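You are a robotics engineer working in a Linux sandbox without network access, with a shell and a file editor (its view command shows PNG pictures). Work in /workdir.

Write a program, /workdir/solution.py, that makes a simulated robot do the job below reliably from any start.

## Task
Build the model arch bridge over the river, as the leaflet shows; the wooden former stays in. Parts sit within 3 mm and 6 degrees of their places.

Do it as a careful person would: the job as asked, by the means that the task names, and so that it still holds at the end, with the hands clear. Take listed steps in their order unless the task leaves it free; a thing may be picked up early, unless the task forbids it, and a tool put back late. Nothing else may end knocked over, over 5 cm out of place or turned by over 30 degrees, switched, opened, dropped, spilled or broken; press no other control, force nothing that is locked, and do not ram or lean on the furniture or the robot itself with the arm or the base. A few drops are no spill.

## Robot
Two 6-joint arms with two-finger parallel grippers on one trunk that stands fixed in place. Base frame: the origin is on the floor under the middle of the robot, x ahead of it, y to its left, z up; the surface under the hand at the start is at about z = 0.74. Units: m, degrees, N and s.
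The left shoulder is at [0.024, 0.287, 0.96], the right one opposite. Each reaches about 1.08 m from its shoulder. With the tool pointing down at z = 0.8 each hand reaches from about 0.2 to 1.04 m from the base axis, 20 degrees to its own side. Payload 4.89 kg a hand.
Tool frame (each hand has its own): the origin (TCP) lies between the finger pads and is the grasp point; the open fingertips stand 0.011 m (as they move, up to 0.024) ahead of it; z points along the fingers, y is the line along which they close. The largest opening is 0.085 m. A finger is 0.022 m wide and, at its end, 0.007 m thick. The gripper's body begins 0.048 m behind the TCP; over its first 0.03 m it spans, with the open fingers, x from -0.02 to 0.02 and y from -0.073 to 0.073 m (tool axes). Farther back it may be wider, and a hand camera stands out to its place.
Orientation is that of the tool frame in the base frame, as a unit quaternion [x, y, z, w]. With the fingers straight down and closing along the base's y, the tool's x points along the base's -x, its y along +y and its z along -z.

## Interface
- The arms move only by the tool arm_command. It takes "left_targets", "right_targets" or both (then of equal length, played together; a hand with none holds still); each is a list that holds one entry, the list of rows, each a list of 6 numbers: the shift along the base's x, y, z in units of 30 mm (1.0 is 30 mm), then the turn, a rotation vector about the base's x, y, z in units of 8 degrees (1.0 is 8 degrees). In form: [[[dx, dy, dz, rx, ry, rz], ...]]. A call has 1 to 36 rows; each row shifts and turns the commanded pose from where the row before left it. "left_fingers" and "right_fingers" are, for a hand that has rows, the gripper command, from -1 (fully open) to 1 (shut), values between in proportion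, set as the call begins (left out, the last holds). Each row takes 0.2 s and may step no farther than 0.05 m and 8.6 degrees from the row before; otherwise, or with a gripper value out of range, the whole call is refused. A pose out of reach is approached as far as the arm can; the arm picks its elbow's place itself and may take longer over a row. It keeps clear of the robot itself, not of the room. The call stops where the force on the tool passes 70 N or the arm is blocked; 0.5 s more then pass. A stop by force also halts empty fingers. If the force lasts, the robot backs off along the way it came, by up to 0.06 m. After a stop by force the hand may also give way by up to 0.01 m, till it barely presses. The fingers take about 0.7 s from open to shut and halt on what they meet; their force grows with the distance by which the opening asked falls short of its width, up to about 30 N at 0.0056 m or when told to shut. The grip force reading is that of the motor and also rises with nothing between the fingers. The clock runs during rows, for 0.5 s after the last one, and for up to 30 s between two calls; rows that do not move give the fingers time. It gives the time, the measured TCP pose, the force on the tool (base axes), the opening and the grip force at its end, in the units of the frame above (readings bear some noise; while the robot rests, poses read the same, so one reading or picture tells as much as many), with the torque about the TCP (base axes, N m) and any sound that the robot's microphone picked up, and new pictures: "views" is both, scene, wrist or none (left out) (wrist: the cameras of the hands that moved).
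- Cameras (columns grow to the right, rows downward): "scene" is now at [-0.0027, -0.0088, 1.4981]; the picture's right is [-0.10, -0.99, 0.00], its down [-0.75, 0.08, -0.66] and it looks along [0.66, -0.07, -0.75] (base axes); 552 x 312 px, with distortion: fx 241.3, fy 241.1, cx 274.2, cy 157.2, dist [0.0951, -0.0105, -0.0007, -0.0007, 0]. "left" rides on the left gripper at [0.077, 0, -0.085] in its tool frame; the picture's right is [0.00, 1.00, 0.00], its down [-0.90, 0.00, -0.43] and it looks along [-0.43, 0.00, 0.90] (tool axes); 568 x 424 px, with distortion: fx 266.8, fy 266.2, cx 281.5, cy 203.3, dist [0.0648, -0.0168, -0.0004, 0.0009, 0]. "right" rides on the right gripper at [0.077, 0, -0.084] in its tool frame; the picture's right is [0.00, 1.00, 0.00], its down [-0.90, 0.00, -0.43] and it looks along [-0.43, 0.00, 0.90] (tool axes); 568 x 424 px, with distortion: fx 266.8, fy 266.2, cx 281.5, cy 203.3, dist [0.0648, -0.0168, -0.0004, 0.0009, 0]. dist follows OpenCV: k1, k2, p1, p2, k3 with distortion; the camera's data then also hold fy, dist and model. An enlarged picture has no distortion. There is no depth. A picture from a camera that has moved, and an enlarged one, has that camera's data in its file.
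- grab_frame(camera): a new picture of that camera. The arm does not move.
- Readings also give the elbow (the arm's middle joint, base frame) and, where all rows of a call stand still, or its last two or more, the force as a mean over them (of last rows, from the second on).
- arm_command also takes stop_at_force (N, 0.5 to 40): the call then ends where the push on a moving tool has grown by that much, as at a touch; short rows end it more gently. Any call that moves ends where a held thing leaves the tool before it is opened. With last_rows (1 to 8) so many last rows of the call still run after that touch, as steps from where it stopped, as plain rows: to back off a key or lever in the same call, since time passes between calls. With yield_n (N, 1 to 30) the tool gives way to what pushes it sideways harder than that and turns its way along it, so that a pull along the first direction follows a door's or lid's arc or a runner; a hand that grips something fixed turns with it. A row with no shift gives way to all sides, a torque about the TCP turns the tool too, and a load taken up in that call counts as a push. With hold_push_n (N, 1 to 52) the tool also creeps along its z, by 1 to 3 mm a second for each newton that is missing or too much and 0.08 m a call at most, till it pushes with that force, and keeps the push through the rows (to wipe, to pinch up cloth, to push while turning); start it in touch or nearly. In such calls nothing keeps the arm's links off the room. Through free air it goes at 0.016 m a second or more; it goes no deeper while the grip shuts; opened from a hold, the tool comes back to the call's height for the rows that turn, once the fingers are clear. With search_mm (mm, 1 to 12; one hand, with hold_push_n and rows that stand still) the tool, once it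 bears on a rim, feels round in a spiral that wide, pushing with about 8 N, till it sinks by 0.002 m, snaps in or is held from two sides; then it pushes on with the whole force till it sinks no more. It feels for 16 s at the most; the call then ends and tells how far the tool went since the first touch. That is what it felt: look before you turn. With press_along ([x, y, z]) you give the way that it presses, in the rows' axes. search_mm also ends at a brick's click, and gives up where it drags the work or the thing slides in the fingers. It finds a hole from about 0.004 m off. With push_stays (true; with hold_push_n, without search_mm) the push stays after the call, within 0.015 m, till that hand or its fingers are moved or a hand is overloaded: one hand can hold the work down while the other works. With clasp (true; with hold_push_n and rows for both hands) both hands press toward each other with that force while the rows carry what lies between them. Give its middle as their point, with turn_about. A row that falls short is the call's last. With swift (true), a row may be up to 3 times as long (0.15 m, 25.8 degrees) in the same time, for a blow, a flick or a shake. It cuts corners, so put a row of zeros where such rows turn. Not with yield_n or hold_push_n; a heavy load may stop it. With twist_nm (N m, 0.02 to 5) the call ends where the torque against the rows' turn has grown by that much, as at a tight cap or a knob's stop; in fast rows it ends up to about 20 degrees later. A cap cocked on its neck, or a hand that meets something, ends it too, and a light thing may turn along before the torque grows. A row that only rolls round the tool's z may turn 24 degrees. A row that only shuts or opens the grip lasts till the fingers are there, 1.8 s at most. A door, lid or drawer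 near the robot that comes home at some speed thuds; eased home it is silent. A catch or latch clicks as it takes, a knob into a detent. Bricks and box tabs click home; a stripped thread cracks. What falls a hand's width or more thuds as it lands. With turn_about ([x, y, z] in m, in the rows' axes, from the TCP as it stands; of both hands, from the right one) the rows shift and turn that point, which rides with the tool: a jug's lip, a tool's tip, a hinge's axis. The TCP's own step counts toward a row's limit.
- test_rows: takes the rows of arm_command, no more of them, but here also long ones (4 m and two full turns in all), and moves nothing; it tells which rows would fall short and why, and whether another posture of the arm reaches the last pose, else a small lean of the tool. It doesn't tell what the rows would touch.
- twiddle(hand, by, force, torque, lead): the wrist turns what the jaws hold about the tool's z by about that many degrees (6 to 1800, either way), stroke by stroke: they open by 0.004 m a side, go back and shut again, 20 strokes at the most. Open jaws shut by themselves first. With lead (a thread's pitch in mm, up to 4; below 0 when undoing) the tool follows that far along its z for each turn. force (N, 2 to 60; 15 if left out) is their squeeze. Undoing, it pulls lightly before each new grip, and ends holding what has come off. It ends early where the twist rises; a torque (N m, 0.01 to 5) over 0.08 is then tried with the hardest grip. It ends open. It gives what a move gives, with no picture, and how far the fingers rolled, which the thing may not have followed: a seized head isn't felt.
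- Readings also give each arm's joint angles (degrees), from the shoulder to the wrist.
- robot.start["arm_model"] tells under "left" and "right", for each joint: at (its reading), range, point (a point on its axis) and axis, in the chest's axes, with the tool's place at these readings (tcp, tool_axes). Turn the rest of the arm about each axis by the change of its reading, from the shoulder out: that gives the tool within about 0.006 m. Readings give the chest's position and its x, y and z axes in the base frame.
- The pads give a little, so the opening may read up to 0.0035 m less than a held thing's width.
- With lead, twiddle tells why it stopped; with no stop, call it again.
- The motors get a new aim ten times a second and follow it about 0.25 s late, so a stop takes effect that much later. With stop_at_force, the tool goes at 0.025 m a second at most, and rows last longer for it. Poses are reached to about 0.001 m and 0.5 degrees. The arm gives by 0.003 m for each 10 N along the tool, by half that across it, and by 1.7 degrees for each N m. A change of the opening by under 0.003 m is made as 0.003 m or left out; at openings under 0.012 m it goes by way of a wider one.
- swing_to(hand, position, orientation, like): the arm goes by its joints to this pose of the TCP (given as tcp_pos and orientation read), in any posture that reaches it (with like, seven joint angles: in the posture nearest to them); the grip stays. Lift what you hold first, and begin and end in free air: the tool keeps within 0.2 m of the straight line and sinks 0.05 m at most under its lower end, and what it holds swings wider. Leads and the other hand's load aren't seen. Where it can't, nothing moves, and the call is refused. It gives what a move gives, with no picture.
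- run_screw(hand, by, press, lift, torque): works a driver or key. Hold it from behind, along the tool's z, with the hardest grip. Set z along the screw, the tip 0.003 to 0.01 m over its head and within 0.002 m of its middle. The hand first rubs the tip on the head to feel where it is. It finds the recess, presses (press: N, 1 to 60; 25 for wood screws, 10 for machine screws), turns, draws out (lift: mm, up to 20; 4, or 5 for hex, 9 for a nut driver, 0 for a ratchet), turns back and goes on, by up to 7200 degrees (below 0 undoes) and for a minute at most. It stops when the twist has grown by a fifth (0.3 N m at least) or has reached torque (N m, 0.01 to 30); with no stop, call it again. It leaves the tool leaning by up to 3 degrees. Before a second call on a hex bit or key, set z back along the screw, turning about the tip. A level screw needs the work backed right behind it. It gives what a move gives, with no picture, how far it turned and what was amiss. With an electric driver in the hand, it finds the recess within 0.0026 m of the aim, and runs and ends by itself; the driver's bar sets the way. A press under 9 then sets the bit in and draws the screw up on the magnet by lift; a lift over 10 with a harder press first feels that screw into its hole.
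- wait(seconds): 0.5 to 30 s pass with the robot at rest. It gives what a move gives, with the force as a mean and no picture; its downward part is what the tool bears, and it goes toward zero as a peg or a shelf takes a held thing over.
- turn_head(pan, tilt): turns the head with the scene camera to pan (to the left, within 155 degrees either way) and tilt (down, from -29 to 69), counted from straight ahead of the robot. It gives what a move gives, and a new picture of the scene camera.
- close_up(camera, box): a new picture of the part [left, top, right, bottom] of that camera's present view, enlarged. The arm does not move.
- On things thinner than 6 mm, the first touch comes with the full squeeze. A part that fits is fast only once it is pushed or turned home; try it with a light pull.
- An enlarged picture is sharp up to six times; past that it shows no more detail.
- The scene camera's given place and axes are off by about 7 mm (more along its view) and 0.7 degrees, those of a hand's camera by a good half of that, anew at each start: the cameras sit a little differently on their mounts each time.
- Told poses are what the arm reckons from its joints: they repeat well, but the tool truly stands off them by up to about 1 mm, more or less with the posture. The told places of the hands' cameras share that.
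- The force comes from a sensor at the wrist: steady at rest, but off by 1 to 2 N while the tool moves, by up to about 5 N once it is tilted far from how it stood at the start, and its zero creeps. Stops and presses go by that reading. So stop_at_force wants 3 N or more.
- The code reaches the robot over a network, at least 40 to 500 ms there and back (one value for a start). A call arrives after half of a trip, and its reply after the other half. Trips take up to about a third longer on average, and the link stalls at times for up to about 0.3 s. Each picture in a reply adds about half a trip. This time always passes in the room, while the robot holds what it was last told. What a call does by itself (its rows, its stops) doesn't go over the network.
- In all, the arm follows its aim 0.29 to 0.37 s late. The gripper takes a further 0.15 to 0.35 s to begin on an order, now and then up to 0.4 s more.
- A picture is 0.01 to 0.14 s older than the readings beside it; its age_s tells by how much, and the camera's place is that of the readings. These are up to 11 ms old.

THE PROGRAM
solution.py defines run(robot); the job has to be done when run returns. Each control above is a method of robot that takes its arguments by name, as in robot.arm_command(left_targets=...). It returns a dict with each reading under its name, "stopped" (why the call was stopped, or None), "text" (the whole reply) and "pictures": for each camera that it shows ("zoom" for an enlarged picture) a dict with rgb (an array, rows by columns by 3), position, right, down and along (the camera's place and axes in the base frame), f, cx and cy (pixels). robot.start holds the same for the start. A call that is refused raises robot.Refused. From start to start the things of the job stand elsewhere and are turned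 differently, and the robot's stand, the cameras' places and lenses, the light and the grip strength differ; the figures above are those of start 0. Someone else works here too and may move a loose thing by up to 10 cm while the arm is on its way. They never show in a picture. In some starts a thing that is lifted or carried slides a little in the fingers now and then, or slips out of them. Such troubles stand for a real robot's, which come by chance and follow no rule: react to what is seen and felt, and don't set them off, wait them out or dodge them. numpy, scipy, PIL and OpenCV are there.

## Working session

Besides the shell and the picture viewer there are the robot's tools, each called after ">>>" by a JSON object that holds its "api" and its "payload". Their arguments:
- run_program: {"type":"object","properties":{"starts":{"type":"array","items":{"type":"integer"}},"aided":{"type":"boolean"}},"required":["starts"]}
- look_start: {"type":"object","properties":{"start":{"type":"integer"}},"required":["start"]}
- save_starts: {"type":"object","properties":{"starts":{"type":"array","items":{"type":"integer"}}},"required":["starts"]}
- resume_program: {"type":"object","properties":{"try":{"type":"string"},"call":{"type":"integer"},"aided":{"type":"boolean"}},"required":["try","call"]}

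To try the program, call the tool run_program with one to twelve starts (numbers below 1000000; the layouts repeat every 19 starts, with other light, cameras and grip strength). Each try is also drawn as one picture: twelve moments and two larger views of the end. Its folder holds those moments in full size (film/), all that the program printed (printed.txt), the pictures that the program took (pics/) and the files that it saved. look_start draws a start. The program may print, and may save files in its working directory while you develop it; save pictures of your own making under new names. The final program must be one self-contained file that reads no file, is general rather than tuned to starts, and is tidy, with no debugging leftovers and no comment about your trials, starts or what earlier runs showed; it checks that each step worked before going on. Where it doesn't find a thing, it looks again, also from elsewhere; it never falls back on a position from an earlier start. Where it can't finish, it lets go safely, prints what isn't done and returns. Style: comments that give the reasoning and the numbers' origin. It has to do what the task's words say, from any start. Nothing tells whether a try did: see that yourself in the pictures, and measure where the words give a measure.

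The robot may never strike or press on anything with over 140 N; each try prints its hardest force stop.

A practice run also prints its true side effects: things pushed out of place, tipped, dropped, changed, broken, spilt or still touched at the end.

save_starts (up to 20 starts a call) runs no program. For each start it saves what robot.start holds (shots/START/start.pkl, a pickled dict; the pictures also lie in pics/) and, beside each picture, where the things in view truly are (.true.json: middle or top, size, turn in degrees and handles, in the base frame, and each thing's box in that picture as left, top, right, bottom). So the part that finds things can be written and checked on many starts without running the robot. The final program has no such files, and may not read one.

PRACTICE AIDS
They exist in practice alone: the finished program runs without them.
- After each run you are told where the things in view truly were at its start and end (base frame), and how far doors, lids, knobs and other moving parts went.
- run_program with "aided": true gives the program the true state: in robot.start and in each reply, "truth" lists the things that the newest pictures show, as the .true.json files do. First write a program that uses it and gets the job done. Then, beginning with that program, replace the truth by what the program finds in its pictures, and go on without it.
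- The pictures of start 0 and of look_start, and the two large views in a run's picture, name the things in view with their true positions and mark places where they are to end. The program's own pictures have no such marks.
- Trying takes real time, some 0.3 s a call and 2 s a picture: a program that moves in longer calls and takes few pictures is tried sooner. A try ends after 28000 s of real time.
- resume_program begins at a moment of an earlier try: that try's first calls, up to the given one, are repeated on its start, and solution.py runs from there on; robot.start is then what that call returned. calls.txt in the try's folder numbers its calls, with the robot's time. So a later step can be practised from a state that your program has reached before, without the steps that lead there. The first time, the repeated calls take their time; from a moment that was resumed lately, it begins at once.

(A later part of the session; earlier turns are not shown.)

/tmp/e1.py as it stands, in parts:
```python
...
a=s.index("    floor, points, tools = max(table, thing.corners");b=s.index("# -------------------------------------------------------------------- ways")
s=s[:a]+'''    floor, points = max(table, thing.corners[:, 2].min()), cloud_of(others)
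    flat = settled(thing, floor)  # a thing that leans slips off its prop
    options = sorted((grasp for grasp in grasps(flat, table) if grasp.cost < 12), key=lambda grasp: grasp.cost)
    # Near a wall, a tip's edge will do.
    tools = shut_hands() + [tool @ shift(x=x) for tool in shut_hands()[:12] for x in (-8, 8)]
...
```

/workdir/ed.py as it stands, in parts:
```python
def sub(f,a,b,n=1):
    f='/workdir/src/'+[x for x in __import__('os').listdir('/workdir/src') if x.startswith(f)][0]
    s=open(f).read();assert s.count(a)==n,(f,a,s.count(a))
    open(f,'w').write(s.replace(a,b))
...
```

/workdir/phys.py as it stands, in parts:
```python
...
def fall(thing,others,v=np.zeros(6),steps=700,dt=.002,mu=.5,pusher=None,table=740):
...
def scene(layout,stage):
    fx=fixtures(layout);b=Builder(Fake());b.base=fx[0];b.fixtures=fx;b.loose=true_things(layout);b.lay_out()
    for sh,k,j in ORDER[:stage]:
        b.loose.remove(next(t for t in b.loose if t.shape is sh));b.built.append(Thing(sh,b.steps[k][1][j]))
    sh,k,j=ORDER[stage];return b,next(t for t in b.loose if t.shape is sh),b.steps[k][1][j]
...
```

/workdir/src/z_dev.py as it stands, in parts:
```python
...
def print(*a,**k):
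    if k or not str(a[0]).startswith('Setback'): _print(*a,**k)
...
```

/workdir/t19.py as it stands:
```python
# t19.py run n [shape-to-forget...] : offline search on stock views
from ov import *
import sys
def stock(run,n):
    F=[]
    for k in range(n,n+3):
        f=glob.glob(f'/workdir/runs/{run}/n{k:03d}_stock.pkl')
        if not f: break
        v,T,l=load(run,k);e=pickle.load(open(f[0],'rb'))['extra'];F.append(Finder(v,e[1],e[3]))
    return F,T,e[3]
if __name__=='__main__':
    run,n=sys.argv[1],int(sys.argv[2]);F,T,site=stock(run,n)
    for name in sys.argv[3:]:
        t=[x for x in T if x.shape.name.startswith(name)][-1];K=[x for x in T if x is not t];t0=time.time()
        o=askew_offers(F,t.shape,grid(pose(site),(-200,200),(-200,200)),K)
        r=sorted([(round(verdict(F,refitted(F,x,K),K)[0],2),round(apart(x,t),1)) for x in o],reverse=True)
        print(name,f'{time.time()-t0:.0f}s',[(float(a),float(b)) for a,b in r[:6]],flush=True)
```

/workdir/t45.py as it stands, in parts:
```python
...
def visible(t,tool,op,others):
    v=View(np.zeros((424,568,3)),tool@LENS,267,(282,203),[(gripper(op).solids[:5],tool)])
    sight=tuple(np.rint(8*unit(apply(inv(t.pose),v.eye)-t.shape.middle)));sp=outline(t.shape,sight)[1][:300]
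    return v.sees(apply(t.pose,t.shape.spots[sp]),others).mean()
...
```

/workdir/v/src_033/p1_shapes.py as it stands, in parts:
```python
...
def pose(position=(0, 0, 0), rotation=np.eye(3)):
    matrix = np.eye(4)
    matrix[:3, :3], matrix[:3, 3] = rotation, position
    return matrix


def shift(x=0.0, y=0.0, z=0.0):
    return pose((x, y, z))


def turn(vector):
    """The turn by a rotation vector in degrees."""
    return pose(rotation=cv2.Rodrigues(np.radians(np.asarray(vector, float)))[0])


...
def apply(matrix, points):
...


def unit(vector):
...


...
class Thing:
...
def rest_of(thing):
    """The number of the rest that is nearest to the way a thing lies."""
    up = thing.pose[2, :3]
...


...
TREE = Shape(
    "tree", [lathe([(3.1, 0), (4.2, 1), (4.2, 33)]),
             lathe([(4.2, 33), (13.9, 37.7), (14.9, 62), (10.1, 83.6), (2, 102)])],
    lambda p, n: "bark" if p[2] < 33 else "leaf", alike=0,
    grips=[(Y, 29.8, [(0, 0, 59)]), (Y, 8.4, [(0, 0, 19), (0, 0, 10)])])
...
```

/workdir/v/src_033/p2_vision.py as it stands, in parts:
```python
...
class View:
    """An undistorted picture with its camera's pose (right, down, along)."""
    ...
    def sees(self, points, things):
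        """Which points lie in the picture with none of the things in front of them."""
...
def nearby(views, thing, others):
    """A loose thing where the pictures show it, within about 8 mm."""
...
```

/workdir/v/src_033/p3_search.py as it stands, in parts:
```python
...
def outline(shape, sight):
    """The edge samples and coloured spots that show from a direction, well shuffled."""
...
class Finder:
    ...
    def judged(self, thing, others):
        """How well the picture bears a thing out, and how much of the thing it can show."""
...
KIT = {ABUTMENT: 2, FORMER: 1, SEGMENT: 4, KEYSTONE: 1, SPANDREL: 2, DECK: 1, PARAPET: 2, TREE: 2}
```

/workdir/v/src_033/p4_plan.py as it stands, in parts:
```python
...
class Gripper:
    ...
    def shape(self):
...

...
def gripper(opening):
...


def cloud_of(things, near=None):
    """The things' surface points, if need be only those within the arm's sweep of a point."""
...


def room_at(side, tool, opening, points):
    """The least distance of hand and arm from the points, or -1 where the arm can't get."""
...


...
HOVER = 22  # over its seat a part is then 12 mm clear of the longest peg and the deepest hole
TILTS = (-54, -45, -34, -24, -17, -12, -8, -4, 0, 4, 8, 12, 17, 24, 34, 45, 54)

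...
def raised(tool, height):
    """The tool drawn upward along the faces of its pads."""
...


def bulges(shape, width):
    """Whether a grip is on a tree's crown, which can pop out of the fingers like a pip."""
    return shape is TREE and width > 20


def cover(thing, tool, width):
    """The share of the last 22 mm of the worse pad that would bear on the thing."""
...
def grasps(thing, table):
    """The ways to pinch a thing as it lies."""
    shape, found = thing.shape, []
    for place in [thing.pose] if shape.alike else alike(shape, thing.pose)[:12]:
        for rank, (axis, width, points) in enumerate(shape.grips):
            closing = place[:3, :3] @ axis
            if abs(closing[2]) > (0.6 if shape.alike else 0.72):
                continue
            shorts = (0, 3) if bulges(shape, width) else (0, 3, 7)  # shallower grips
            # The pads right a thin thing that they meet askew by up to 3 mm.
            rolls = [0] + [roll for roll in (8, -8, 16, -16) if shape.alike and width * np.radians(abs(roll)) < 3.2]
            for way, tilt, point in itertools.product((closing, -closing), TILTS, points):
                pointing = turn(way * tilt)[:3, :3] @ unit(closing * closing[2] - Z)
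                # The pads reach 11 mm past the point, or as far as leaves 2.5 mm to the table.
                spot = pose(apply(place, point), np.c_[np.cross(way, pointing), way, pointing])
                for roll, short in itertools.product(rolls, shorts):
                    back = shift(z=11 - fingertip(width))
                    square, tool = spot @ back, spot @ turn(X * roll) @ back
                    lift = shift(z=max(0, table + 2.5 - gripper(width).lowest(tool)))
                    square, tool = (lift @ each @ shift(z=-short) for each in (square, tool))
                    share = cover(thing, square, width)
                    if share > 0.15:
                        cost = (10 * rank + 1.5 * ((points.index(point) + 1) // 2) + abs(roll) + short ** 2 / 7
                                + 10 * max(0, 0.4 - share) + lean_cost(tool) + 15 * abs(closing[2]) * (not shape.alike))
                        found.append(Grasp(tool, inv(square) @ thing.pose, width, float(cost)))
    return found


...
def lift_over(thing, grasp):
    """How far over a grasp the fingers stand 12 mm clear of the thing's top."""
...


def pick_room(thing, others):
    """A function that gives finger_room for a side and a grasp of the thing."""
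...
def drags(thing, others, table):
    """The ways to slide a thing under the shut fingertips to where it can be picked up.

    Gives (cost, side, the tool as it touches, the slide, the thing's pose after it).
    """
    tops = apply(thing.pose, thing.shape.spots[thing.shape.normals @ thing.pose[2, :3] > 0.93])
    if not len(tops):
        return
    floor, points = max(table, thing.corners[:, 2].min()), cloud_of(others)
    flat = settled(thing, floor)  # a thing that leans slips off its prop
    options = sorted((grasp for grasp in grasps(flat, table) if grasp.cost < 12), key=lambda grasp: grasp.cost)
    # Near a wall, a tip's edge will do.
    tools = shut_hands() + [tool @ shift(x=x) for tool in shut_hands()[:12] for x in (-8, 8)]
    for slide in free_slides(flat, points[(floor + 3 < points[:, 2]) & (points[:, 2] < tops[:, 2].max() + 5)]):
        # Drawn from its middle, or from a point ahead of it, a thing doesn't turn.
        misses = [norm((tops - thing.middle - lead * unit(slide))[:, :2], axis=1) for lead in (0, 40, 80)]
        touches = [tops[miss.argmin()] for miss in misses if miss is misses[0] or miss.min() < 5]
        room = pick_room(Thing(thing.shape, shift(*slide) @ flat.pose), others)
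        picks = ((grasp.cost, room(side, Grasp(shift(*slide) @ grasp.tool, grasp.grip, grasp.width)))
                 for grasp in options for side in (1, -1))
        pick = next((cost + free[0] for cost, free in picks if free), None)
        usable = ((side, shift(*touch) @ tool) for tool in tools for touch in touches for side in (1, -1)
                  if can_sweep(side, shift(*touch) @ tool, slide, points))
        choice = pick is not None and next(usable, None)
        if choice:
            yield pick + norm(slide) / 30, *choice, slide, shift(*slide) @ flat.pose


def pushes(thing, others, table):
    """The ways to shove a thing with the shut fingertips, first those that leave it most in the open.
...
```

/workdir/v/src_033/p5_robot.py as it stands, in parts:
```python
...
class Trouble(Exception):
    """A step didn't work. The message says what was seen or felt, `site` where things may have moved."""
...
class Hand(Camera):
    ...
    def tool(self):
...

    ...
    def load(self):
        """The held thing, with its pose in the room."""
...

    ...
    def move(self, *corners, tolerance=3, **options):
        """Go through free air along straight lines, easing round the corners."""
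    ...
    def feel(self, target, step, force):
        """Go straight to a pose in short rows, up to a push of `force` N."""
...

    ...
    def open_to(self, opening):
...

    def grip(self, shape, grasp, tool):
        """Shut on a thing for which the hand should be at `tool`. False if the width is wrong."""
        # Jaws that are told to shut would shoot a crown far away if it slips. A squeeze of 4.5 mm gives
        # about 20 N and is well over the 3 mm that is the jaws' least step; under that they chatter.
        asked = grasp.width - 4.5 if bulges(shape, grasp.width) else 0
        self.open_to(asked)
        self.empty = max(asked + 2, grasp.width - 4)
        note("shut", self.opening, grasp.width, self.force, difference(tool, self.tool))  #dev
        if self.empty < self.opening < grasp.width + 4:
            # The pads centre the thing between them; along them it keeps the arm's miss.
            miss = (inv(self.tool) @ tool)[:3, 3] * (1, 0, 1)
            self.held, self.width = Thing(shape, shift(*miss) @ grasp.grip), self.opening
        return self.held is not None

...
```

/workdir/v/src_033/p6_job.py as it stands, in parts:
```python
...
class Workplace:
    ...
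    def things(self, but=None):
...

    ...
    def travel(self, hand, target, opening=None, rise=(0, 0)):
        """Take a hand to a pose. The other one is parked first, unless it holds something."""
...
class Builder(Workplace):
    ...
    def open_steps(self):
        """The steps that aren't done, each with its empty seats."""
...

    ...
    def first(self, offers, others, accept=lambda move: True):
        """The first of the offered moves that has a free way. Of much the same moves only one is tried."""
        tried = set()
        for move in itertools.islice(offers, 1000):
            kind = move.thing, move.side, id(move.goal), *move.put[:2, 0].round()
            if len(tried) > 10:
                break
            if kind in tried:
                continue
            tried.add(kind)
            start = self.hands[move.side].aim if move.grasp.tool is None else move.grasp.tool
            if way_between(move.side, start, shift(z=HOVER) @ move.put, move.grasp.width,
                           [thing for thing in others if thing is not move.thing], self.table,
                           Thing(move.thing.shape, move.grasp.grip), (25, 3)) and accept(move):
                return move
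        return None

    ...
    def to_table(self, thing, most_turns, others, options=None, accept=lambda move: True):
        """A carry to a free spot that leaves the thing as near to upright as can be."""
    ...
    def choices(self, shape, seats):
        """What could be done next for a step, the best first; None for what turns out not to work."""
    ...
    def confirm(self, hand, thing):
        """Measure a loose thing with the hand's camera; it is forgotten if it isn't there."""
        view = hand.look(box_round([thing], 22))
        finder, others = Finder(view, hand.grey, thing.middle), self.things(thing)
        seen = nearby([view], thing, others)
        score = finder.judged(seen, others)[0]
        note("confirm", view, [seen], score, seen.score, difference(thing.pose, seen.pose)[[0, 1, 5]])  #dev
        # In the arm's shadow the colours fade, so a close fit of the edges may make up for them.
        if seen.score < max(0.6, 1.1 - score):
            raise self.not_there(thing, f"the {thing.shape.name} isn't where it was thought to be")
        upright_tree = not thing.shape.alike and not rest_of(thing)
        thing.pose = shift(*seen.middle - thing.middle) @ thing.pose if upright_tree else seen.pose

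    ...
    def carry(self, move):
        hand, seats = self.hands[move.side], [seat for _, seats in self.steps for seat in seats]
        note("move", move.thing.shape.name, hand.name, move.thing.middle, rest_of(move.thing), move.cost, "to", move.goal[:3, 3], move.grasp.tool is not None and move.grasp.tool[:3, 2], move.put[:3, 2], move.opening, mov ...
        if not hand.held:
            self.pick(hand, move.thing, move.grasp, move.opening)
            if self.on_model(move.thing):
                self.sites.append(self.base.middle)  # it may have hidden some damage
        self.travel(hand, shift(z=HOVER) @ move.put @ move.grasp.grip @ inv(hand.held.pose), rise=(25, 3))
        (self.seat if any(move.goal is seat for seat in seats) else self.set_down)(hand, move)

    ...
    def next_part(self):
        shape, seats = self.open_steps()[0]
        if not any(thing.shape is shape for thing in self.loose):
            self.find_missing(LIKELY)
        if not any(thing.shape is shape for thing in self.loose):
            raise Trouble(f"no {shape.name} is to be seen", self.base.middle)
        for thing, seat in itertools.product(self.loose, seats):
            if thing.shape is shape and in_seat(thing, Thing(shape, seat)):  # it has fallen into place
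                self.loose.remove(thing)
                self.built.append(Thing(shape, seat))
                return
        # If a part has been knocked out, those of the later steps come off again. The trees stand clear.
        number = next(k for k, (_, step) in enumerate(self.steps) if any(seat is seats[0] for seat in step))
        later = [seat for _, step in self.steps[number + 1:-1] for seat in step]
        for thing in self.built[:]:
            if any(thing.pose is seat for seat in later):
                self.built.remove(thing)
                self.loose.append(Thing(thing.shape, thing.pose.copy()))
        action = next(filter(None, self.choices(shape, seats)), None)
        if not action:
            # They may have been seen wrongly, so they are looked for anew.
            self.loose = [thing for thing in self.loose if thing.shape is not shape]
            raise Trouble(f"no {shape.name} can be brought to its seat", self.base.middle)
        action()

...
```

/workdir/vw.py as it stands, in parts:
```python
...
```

```bash
cd /workdir && grep -h -A6 "\] move tree" runs/034_start8[78]/log.txt | grep "\] seat" | cut -c1-150; grep -h -A6 "\] move abut" runs/034_start8[78]/log.txt | grep "\] seat" | cut -c1-150; cat > t48.py <<'EOF'
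from t45 import *
def s103():
    b,t,seat=scene(103%19,13);o=[x for x in b.loose if x is not t][0];b.loose.remove(o);b.built.append(Thing(TREE,b.steps[-1][1][0]))
    p=turn(Z*11)@turn(X*-88);x=Thing(TREE,p);t.pose=shift(*np.array([818,70,770])-x.middle)@p;t.pose=fall(t,b.things(t)).pose;return b,t
if __name__=='__main__':
    b,t=s103();print(t.middle,t.pose[:3,3],[x.middle for x in b.built[-1:]]);others=b.things(t)
    room=pick_room(t,others);G=grasps(t,740);print(len(G),'free',[(s,round(g.cost),g.width) for g in G for s in (1,-1) if room(s,g)][:10])
    t0=time.time()
    for w in sorted(drags(t,others,740),key=lambda w:w[0])[:12]: print(round(w[0],1),w[1],w[2][:3,3],w[3],'vis',visible(t,shift(z=30)@w[2],0,others))
    print(time.time()-t0)
    for w in itertools.islice(pushes(t,others,740),5): print('push',w[0],w[1][:3,3],w[2])
    for g in G:
        if g.width<10 and g.cost<14: print(round(g.cost,1),g.tool[:3,3].round(),g.tool[:3,2],g.tool[:3,0],[ (round(room_at(s,g.tool,14,cloud_of(others)),1)) for s in (1,-1)],round(gripper(17.4).room(g.tool,t.cloud),1))
EOF
python3 t48.py | head -50
```

```text
[484 1381s 1108r] seat [-0.11  0.44 -0.17  0.07 -0.05  0.22] [-0.3 -0.5  5.2]
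[501 1427s 1144r] seat [ 0.32 -0.09 -0.4  -0.13  0.07  0.06] [-0.3  0.1  5.9]
[375 1117s 1058r] seat [-0.54  0.15 -0.8   0.07 -0.14  0.21] [-1.1  0.3  3.9]
[394 1182s 1104r] seat [ 0.14  0.3  -1.27 -0.22 -0.06  0.32] [0.5 0.  2.5]
[93 301s 284r] seat [ 0.26  0.07 -0.18  0.1  -0.03 -0.01] [-1.7 -0.3  5.2]
[136 418s 366r] seat [ 0.36  0.66 -0.43 -0.02 -0.21  0.16] [-0.2 -0.1  5. ]
[57 201s 200r] seat [ 0.62  0.15 -0.43 -0.14 -0.08  0.09] [-1.7  0.7  4.8]
[74 241s 230r] seat [ 0.17  0.14 -0.27 -0.1  -0.28  0.08] [-0.1  0.2  4.8]
[818.02  69.91 767.93] [827.74  19.89 765.85] [array([809.6, 212. , 795. ])]
1826 free [(-1, 32, 8.4), (-1, 34, 8.4), (-1, 23, 8.4), (-1, 25, 8.4), (-1, 37, 8.4), (-1, 39, 8.4), (1, 16, 8.4), (1, 22, 8.4), (1, 18, 8.4), (1, 24, 8.4)]
2.0 1 [819.89  70.05 806.15] [58.9  11.45  0.  ] vis 0.04666666666666667
2.5 1 [819.89  70.05 806.15] [ 56.73 -19.53   0.  ] vis 0.04666666666666667
2.7 1 [819.89  70.05 806.15] [60.38 52.48  0.  ] vis 0.04666666666666667
3.3 1 [819.89  70.05 806.15] [75.47 65.61  0.  ] vis 0.04666666666666667
4.3 1 [819.89  70.05 806.15] [45.28 39.36  0.  ] vis 0.04666666666666667
4.8 1 [819.89  70.05 806.15] [78.53 15.26  0.  ] vis 0.04666666666666667
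6.2 1 [819.89  70.05 806.15] [ 42.55 -14.65   0.  ] vis 0.04666666666666667
6.2 1 [819.89  70.05 806.15] [44.17  8.59  0.  ] vis 0.04666666666666667
6.9 1 [819.89  70.05 806.15] [ 39.36 -45.28   0.  ] vis 0.04666666666666667
7.6 1 [819.89  70.05 806.15] [ 52.48 -60.38   0.  ] vis 0.04666666666666667
8.8 1 [819.89  70.05 806.15] [ 19.08 -98.16   0.  ] vis 0.04666666666666667
10.3 1 [819.89  70.05 806.15] [19.53 56.73  0.  ] vis 0.04666666666666667
100.16533994674683
push 1 [825.11  -1.64 787.49] [32.23 93.61  0.  ]
push 1 [825.11  -1.64 787.49] [25.72 74.7   0.  ]
push 1 [825.11  -1.64 787.49] [19.21 55.79  0.  ]
push 1 [825.11  -1.64 787.49] [14.32 41.6   0.  ]
push 1 [825.11  -1.64 787.49] [ 9.44 27.42  0.  ]
12.6 [825.  33. 779.] [-0.08  0.4  -0.91] [ 0.17 -0.9  -0.41] [-1, np.float32(-10.5)] 2.0
13.9 [825.  32. 781.] [-0.08  0.4  -0.91] [ 0.17 -0.9  -0.41] [-1, np.float32(-9.8)] 2.2
11.0 [825.  35. 779.] [-0.06  0.29 -0.96] [ 0.18 -0.94 -0.29] [np.float32(-12.2), np.float32(-12.2)] 2.9
12.7 [825.  34. 782.] [-0.06  0.29 -0.96] [ 0.18 -0.94 -0.29] [np.float32(-10.9), np.float32(-10.9)] 2.9
12.5 [827.  26. 779.] [-0.06  0.29 -0.96] [ 0.18 -0.94 -0.29] [np.float32(-10.5), np.float32(-10.5)] 4.3
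11.0 [825.  36. 779.] [-0.04  0.2  -0.98] [ 0.19 -0.96 -0.21] [np.float32(-12.3), np.float32(-12.3)] 3.3
12.1 [825.  35. 782.] [-0.04  0.2  -0.98] [ 0.19 -0.96 -0.21] [np.float32(-11.9), np.float32(-11.9)] 3.3
12.8 [826.  27. 779.] [-0.04  0.2  -0.98] [ 0.19 -0.96 -0.21] [np.float32(-11.1), np.float32(-11.1)] 4.3
13.6 [826.  26. 782.] [-0.04  0.2  -0.98] [ 0.19 -0.96 -0.21] [np.float32(-10.0), np.float32(-10.0)] 4.3
10.8 [824.  37. 779.] [-0.03  0.14 -0.99] [ 0.19 -0.97 -0.14] [np.float32(-14.8), np.float32(-14.8)] 3.4
12.1 [825.  36. 782.] [-0.03  0.14 -0.99] [ 0.19 -0.97 -0.14] [np.float32(-15.0), np.float32(-15.0)] 3.4
12.3 [826.  28. 779.] [-0.03  0.14 -0.99] [ 0.19 -0.97 -0.14] [np.float32(-11.9), np.float32(-11.9)] 4.3
13.6 [826.  28. 782.] [-0.03  0.14 -0.99] [ 0.19 -0.97 -0.14] [np.float32(-10.6), np.float32(-10.6)] 4.3
10.7 [824.  38. 780.] [-0.01  0.07 -1.  ] [ 0.19 -0.98 -0.07] [np.float32(-15.3), np.float32(-15.3)] 3.5
12.0 [824.  37. 783.] [-0.01  0.07 -1.  ] [ 0.19 -0.98 -0.07] [np.float32(-15.8), np.float32(-15.8)] 3.5
12.2 [826.  29. 779.] [-0.01  0.07 -1.  ] [ 0.19 -0.98 -0.07] [np.float32(-14.3), np.float32(-14.3)] 4.3
13.5 [826.  29. 782.] [-0.01  0.07 -1.  ] [ 0.19 -0.98 -0.07] [np.float32(-14.1), np.float32(-14.1)] 4.3
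10.7 [824.  39. 780.] [ 0.  0. -1.] [ 0.19 -0.98  0.  ] [np.float32(-16.0), np.float32(-16.0)] 3.5
12.0 [824.  39. 783.] [ 0.  0. -1.] [ 0.19 -0.98  0.  ] [np.float32(-15.8), np.float32(-15.8)] 3.5
12.2 [826.  30. 779.] [ 0.  0. -1.] [ 0.19 -0.98  0.  ] [np.float32(-14.8), np.float32(-14.8)] 4.3
13.5 [826.  30. 782.] [ 0.  0. -1.] [ 0.19 -0.98  0.  ] [np.float32(-15.3), np.float32(-15.3)] 4.3
10.7 [824.  39. 780.] [ 0.01 -0.07 -1.  ] [ 0.19 -0.98  0.07] [np.float32(-16.7), np.float32(-16.7)] 3.4
12.0 [824.  40. 783.] [ 0.01 -0.07 -1.  ] [ 0.19 -0.98  0.07] [np.float32(-16.2), np.float32(-16.2)] 3.4
12.2 [826.  31. 779.] [ 0.01 -0.07 -1.  ] [ 0.19 -0.98  0.07] [np.float32(-16.0), np.float32(-16.0)] 4.3
13.7 [826.  31. 782.] [ 0.01 -0.07 -1.  ] [ 0.19 -0.98  0.07] [np.float32(-15.6), np.float32(-15.6)] 4.3
10.8 [824.  40. 779.] [ 0.03 -0.14 -0.99] [ 0.19 -0.97  0.14] [np.float32(-16.6), np.float32(-16.6)] 3.2
11.7 [824.  41. 782.] [ 0.03 -0.14 -0.99] [ 0.19 -0.97  0.14] [np.float32(-17.1), np.float32(-17.1)] 3.2
12.6 [825.  31. 779.] [ 0.03 -0.14 -0.99] [ 0.19 -0.97  0.14] [np.float32(-16.0), np.float32(-16.0)] 4.3
13.2 [825.  32. 782.] [ 0.03 -0.14 -0.99] [ 0.19 -0.97  0.14] [np.float32(-16.0), np.float32(-16.0)] 4.3
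10.6 [824.  41. 779.] [ 0.04 -0.2  -0.98] [ 0.19 -0.96  0.21] [np.float32(-17.6), np.float32(-17.6)] 3.0Exception ignored on flushing sys.stdout:
BrokenPipeError: [Errno 32] Broken pipe
```

```bash
cd /workdir && cat > t49.py <<'EOF'
from t48 import *
b,t=s103();others=b.things(t);room=pick_room(t,others);G=grasps(t,740)
F=sorted([(round(g.cost+room(s,g)[0],1),s,g) for g in G for s in (1,-1) if room(s,g)],key=lambda x:x[0]);print(len(F))
for c,s,g in F[:8]: print(c,s,g.width,g.tool[:3,3].round(),g.tool[:3,2],g.tool[:3,0],room(s,g)[1],visible(t,raised(g.tool,lift_over(t,g)),room(s,g)[1],others))
t0=time.time();m=b.to_table(t,np.inf,others);print(m and (m.cost,m.side,m.grasp.width,m.goal[:3,3],rest_of(Thing(TREE,m.goal))),time.time()-t0)
t0=time.time();a=next(filter(None,b.choices(TREE,b.open_steps()[0][1])));print(a.func.__name__,time.time()-t0)
EOF
python3 t49.py
```

```text
30
34.6 1 8.4 [829.  33. 782.] [-0.22 -0.19 -0.96] [ 0.23 -0.96  0.13] 17.4 0.9466666666666667
34.6 1 8.4 [829.  33. 782.] [-0.22 -0.19 -0.96] [-0.23  0.96 -0.13] 17.4 1.0
36.2 1 8.4 [828.  42. 782.] [-0.22 -0.19 -0.96] [ 0.23 -0.96  0.13] 14.4 0.8633333333333333
36.2 1 8.4 [828.  42. 782.] [-0.22 -0.19 -0.96] [-0.23  0.96 -0.13] 14.4 1.0
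37.5 1 8.4 [828.  40. 782.] [-0.24 -0.12 -0.96] [ 0.22 -0.97  0.07] 17.4 0.9166666666666666
37.5 1 8.4 [828.  40. 782.] [-0.24 -0.12 -0.96] [-0.22  0.97 -0.07] 17.4 1.0
37.8 1 8.4 [829.  42. 786.] [-0.22 -0.19 -0.96] [ 0.23 -0.96  0.13] 17.4 0.9166666666666666
37.8 1 8.4 [829.  42. 786.] [-0.22 -0.19 -0.96] [-0.23  0.96 -0.13] 17.4 1.0
(np.float64(40.64812254487098), 1, 8.4, array([524.24, 100.87, 752.23]), 1) 27.877314567565918
carry 25.45570182800293
```

```bash
cd /workdir && cat ed.py && python3 - <<'EOF'
from ed import *
sub('p5','''        # Jaws that are told to shut would shoot a crown far away if it slips. A squeeze of 4.5 mm gives
        # about 20 N and is well over the 3 mm that is the jaws' least step; under that they chatter.
        asked = grasp.width - 4.5 if bulges(shape, grasp.width) else 0
        self.open_to(asked)
        self.empty = max(asked + 2, grasp.width - 4)
''','''        # Jaws that are told to shut snap at a part that slips, and can shoot it far away. A squeeze of 5 mm
        # gives about 20 N and is well over the 3 mm that is the jaws' least step; under that they chatter.
        self.open_to(grasp.width - 5)
        self.empty = grasp.width - 3
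''')
sub('p4','''def bulges(shape, width):
    """Whether a grip is on a tree's crown, which can pop out of the fingers like a pip."""
    return shape is TREE and width > 20


''','')
sub('p4','''            shorts = (0, 3) if bulges(shape, width) else (0, 3, 7)  # shallower grips
''','''            # Grips can be shallower by this much, but a tree's crown would pop out of the last like a pip.
            shorts = (0, 3) if shape is TREE and width > 20 else (0, 3, 7)
''')
sub('p4','''TILTS = (''','''CREEP = 12  # the end of the way down to there, on which a part that slips could be under the fingers
TILTS = (''')
sub('p6','''start, shift(z=HOVER) @ move.put, move.grasp.width,''','''start, shift(z=HOVER + CREEP) @ move.put, move.grasp.width,''')
sub('p6','''move.grasp.grip), (25, 3)) and accept''','''move.grasp.grip), (25, 0)) and accept''')
sub('p6','''        self.travel(hand, shift(z=HOVER) @ move.put @ move.grasp.grip @ inv(hand.held.pose), rise=(25, 3))
''','''        over = shift(z=HOVER) @ move.put @ move.grasp.grip @ inv(hand.held.pose)
        self.travel(hand, shift(z=CREEP) @ over, rise=(25, 0))
        touched = hand.feel(over, 2, 6)  # a hard press on a part's edge would flick it away
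        hand.move(shift(z=CREEP) @ over if touched else over, tolerance=8)
''')
sub('p6','''        seen = nearby([view], thing, others)
        score = finder.judged(seen, others)[0]
''','''        if finder.judged(thing, others)[1] < 0.45:
            return  # it is mostly hidden from here, so the fingers have to tell
        seen = nearby([view], thing, others)
        score = finder.judged(seen, others)[0]
''')
sub('p6','''        if not any(thing.shape is shape for thing in self.loose):
            raise Trouble(f"no {shape.name} is to be seen"''','''        if not any(thing.shape is shape for thing in self.loose):
            self.mistaken.clear()  # one of them may have been given up too soon
            raise Trouble(f"no {shape.name} is to be seen"''')
sub('p4','''        # Drawn from its middle, or from a point ahead of it, a thing doesn't turn.
''','''        if not thing.shape.alike and abs(unit(slide) @ flat.pose[:3, 2]) < 0.95:
            continue  # a tree would roll out from under the fingertips
        # Drawn from its middle, or from a point ahead of it, a thing doesn't turn.
''')
EOF
grep -h "drag tree" -A3 runs/*/log.txt | cut -c1-170 | head -20; cat t21.py | head -30
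cat > t50.py <<'EOF'
# t50.py : share shown at confirm in recorded runs (no other things)
from dv import *
SH={s.name:s for s in list(KIT)};o={}
for f in glob.glob('runs/03[14]*/n*_confirm.pkl')+glob.glob('runs/026*/n*_confirm.pkl'):
    p=pickle.load(open(f,'rb'));v=View(p['rgb'],p['camera'],p['f'],p['centre'],p['screens']);t=Thing(SH[p['things'][0][0]],p['things'][0][1])
    sight=tuple(np.rint(8*unit(apply(inv(t.pose),v.eye)-t.shape.middle)));sp=outline(t.shape,sight)[1][:300]
    o.setdefault(t.shape.name,[]).append(v.sees(apply(t.pose,t.shape.spots[sp]),[]).mean())
for k,v in o.items(): print(k,len(v),np.sort(v)[:6])
EOF
python3 t50.py
```

```text
def sub(f,a,b,n=1):
    f='/workdir/src/'+[x for x in __import__('os').listdir('/workdir/src') if x.startswith(f)][0]
    s=open(f).read();assert s.count(a)==n,(f,a,s.count(a))
    open(f,'w').write(s.replace(a,b))
def cut(f,a,b,new):
    "replace from the start of a up to the start of b"
    f='/workdir/src/'+[x for x in __import__('os').listdir('/workdir/src') if x.startswith(f)][0]
    s=open(f).read();assert s.count(a)==1,(a,s.count(a));i=s.index(a);j=s.index(b,i+1) if b else len(s)
    open(f,'w').write(s[:i]+new+s[j:])
[464 1377s 1525r] drag tree left [888.71  38.81 792.47] [ 0.  0. -1.] [-25.98  15.     0.  ]
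[467 1424s 1547r] confirm #131 0.49 0.86 [-0.34 -0.51 -0.  ]
[469 1430s 1551r] press [-1.2  0.   5.5] [ 0.28  0.71  0.98 -0.34 -0.11  0.34]
[470 1433s 1554r] dragged [-1.5 -2.   6.8] [-25.22  15.21   1.58  -0.34  -0.23   0.34]
--
[611 1957s 1921r] drag tree left [761.97 -80.34 851.98] [ 0.  0. -1.] [14.97 13.26  0.  ]
[617 2011s 1952r] confirm #155 0.12 0.28 [ 0.86 -2.79 17.01]
[617 2011s 1952r] TROUBLE the tree isn't where it was thought to be
[632 2055s 1983r] stock #156 grey [124.44 117.68 114.  ] site [756.52 -89.37 739.59] 4 0
--
[809 2267s 2267r] drag tree left [803.36  50.31 868.53] [ 0.22 -0.13 -0.97] [44.72  4.99  0.  ]
[815 2321s 2299r] confirm #186 0.52 0.75 [-0.21 -1.1  18.92]
[817 2326s 2303r] press [-0.2  0.1  0.1] [-0.1   0.02 -2.82  0.04 -0.11  0.2 ]
[818 2330s 2306r] dragged [-0.7 -0.2  0.1] [44.8   4.12 -2.82 -0.07 -0.08  0.19]
--
[871 2468s 2646r] drag tree left [813.6   75.64 852.11] [ 0.  0. -1.] [ 7.15 29.14  0.  ]
[873 2506s 2667r] confirm #201 0.08 0.25 [-4.18 -1.39  1.97]
[873 2506s 2667r] TROUBLE the tree isn't where it was thought to be
[887 2535s 2689r] stock #202 grey [94.83 85.67 86.81] site [803.68  69.58 740.01] 4 0
--
# t21.py run:n ... : take_stock offline on stock views, then plan
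from t19 import *
from t13 import *
def case(run,n):
    F,T,site=stock(run,n)
    e=pickle.load(open(glob.glob(f'/workdir/runs/{run}/n{n:03d}_stock.pkl')[0],'rb'))['extra'];nf,nl=e[4:6]
    b=Builder(Fake());b.base=T[0];b.fixtures=T[:nf];b.loose=T[nf:nf+nl];b.lay_out()
    for t in T[nf+nl:]:
        b.built.append(Thing(t.shape,min((s for sh,se in b.steps if sh is t.shape for s in se),key=lambda s:norm(s-t.pose))))
    it=iter([[f] for f in F] if len(F)==3 else [[]]*(3-len(F))+[[f] for f in F]);b.hand_finder=b.head_finder=lambda *a:list(next(it));b.outlooks=lambda:iter(());_c=b.close_outlook(site,200);b.close_outlook=lambda s,z:(_c[0],grid(pose(np.r_[s[:2],b.table]),(-z,z),(-z,z)))
    return b,site
if __name__=='__main__':
  for a in sys.argv[1:]:
    run,n=a.split(':');b,site=case(run,int(n));L0=[(t.shape,t.middle) for t in b.loose];B0=list(b.built);t0=time.time();b.take_stock(site)
    print(a,f'{time.time()-t0:.0f}s','new:',*[f'{t.shape.name[:9]} {t.score:.2f} {t.middle.round()} r{rest_of(t)};' for t in b.loose if not any(s is t.shape and norm(m-t.middle)<5 for s,m in L0)],
      'unbuilt:',*[t.shape.name[:6] for t in B0 if t not in b.built],'missing:',*[s.name[:6] for s in b.missing()],end=' ',flush=True)
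    if os.environ.get('P'):
        t0=time.time();b.carry=lambda m:print('carry',m.thing.shape.name,m.side,round(m.cost),m.goal[:3,3].round(),end='');b.drag=lambda t,s,tool,sl,p:print('drag',s,tool[:3,3].round(),tool[:3,2].round(2),sl.round(),end='');b.hand_over=lambda t,s,*a:print('handover',s,end='')
        try: b.next_part()
        except Trouble as e: print(e,end='')
        print(f' {time.time()-t0:.0f}s',end='')
    print(flush=True)
arch segment 93 [1. 1. 1. 1. 1. 1.]
spandrel 51 [1. 1. 1. 1. 1. 1.]
deck 27 [0.49 0.5  0.55 0.56 0.64 0.68]
abutment 41 [1. 1. 1. 1. 1. 1.]
tree 82 [0.86 1.   1.   1.   1.   1.  ]
parapet 41 [0.6  0.62 0.7  0.82 0.87 0.88]
former 26 [1. 1. 1. 1. 1. 1.]
keystone 25 [1. 1. 1. 1. 1. 1.]
```

```bash
cd /workdir; ls; ls src v | head -100; wc -l src/*.py; cat build.sh; cat src/z_dev.py
```

```text
__pycache__
body.py
build.sh
cal0.pkl
cams.pkl
data.py
devlib.py
dv.py
ed.py
endview.py
exp1.py
exp2.py
exp3.py
kin.py
leaf.pkl
lg.sh
m1.py
m2.py
meas.py
mont.py
mount0.pkl
o1.txt
o2.txt
ov.py
phys.py
pics
runs
shots
solution.py
src
start0
t1.py
t10.py
t11.py
t12.py
t13.py
t14.py
t15.py
t16.py
t17.py
t18.py
t19.py
t2.py
t20.py
t21.py
t22.py
t23.py
t24.py
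t25.py
t26.py
t27.py
t28.py
t29.py
t3.py
t30.py
t31.py
t32.py
t33.py
t34.py
t35.py
t36.py
t37.py
t38.py
t39.py
t4.py
t40.py
t41.py
t42.py
t44.py
t45.py
t46.py
t47.py
t48.py
t49.py
t5.py
t50.py
t6.py
t7.py
t8.py
t9.py
tr.py
tt.py
v
vw.py
src:
p1_shapes.py
p2_vision.py
p3_search.py
p4_plan.py
p5_robot.py
p6_job.py
z_dev.py

v:
a.png
a.txt
b.png
b.txt
c.txt
case28.pkl
cases.txt
f3.txt
f4.txt
falls1.pkl
falls11.pkl
falls12.pkl
falls2.pkl
falls3.pkl
falls4.pkl
final_027.py
final_035.py
former83.pkl
g1.txt
g2.txt
l0.png
l1.png
lay103.pkl
lay109.pkl
lg.txt
mk109.py
o.png
o2.png
r1.txt
r2.txt
r83
ra.txt
rb.txt
sol_012.py
sol_020.py
src_012
src_014
src_018
src_020
src_022
src_025
src_027
src_033
t0.png
t14.png
   404 src/p1_shapes.py
   191 src/p2_vision.py
   346 src/p3_search.py
   496 src/p4_plan.py
   180 src/p5_robot.py
   722 src/p6_job.py
    71 src/z_dev.py
  2410 total
#!/bin/bash
# build.sh [final | 'dict(all=.3,...)' fault injection]
cd /workdir
if [ "$1" = final ]; then cat src/p*.py | grep -v '#dev$' > solution.py; else cat src/p*.py src/z_dev.py | sed "s/INJECT_CONFIG/${1:-dict()}/" > solution.py; fi
python3 -m py_compile solution.py && wc -l solution.py && python3 -m pyflakes solution.py 2>/dev/null | head


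import time as _time, pickle as _pickle, os as _os
_N={'k':0,'t':_time.time(),'truth':{},'hit':{}}
np.set_printoptions(precision=2,suppress=True,linewidth=200)
INJECT=INJECT_CONFIG
_run=run
def run(robot):
    _N['robot']=robot;_N['rng']=np.random.default_rng((0 if INJECT.get('resume') else int(robot.start['pictures']['scene']['rgb'].sum()))+INJECT.get('seed',0))
    class Spy:
        def __getattr__(s,n):
            a=getattr(robot,n)
            if not callable(a) or isinstance(a,type): return a
            def f(**k):
                r=a(**k);_N['calls']=_N.get('calls',0)+1;_N['clock']=r.get('clock',_N.get('clock'))
                if r.get('truth'): _N['truth']=r['truth'];_pickle.dump((_N['calls'],_N['k'],r['truth']),open('truth.pkl','ab'))
                return r
            return f
    try: _run(Spy())
    except Exception:
        import traceback;note('CRASH',traceback.format_exc());print('CRASH',traceback.format_exc()[-300:])
_travel=Workplace.travel
def _t(self,hand,target,opening=None,rise=(0,0)):
    if hand.held and rise==(25,3) and INJECT:
        n=hand.held.shape.name
        if not _N['hit'].get(n) and len(_N['hit'])<INJECT.get('most',99) and _N['rng'].random()<INJECT.get(n,INJECT.get('all',0)): _N['hit'][n]=1;_N['armed']=True
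    return _travel(self,hand,target,opening,rise)
Workplace.travel=_t
_play=Hand.play
def _p(self,poses,**o):
    if self.held and _N.get('armed') and len(poses)>8:
        _N['armed']=False;a,b=INJECT.get('at',(0,1));k=int(np.clip(_N['rng'].uniform(a,b)*len(poses),3,len(poses)-4))
        _play(self,poses[:k],**o);h,w=self.held,self.width;note('INJECT',h.shape.name,self.load.middle,k,len(poses));self.held=None
        _play(self,poses[k:k+3],**self.fingers(min(w+25,85)));self.held=h
        _play(self,[poses[k+2]]*4,**self.fingers(0))
    return _play(self,poses,**o)
Hand.play=_p
_choices=Builder.choices
def _c(self,shape,seats):
    if INJECT.get('push') and self.setbacks and shape.name not in _N.setdefault('pushed',set()):
        for t in [t for t in self.loose if t.shape is shape and any(touching(o,t) for o in self.things(t))]:
            w=next(pushes(t,self.things(t),self.table),None)
            if w: _N['pushed'].add(shape.name);yield functools.partial(self.push,t,*w)
    yield from _choices(self,shape,seats)
Builder.choices=_c
_print=print
def print(*a,**k):
    if k or not str(a[0]).startswith('Setback'): _print(*a,**k)
def note(tag,*a):
    out=[]
    if a and isinstance(a[0],View):
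        v,things=a[:2];a=a[2:];_N['k']+=1;out.append(f"#{_N['k']}")
        _pickle.dump(dict(rgb=v.rgb.clip(0,255).astype(np.uint8),camera=v.camera,f=v.f,centre=v.centre,screens=v.screens,things=[(t.shape.name,t.pose) for t in things],extra=a),open(f"n{_N['k']:03d}_{tag}.pkl",'wb'))
        if tag in('base','missing','askew') or tag=='survey' and v.rgb.shape[1]>600: out+=[f'{t.shape.name[:9]} {t.score:.2f} {t.middle.round()};' for t in things]
    for x in a: out.append(f'{x:.2f}' if isinstance(x,(float,np.floating)) else str(x))
    print(f"[{_N.get('calls',0)} {_N.get('clock') or 0:.0f}s {_time.time()-_N['t']:.0f}r]",tag,*out,flush=True,file=open('log.txt','a'))
if INJECT.get('resume'):
    import re as _re,glob as _glob
    _init=Builder.__init__
    def _i(self,robot):
        R,n=INJECT['resume'];d='/workdir/runs/'+R;st=dict(_N['robot'].wait(seconds=.5));st['pictures']={c:_N['robot'].grab_frame(camera=c)['pictures'][c] for c in('scene','left','right')}
        robot.start=st;_init(self,robot);SH={s.name:s for s in list(KIT)+[BASE,STAND,RACK,LEAFLET]}
        P=[_pickle.load(open(f'{d}/n{k:03d}_stock.pkl','rb')) for k in range(n,n+3)];T=[Thing(SH[a],b) for a,b in P[0]['things']];site,nf,nl=P[0]['extra'][3:6]
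        v=np.array([float(x) for x in _re.search(r'mounts \[(.*?)\]',open(d+'/log.txt').read()).group(1).split()])
        for h,m in((self.hands[1],v[:6]),(self.hands[-1],v[6:12])): h.mount,h.offset=nudge(m),h.side*v[16:];h.aim=h.tool
        s=1 if site[1]>0 else -1
        for c,p in zip((self.hands[s],self.hands[-s],self.head),P): c.grey=p['extra'][1]
        self.head.mount=inv(self.head.told())@P[2]['camera']
        self.base=T[0];self.fixtures=T[:nf];self.loose=T[nf:nf+nl];self.lay_out();self.preparations=[];self.sites=[site]
        for t in T[nf+nl:]: self.built.append(Thing(t.shape,min((s for sh,se in self.steps if sh is t.shape for s in se),key=lambda s:norm(s-t.pose))))
    Builder.__init__=_i
```

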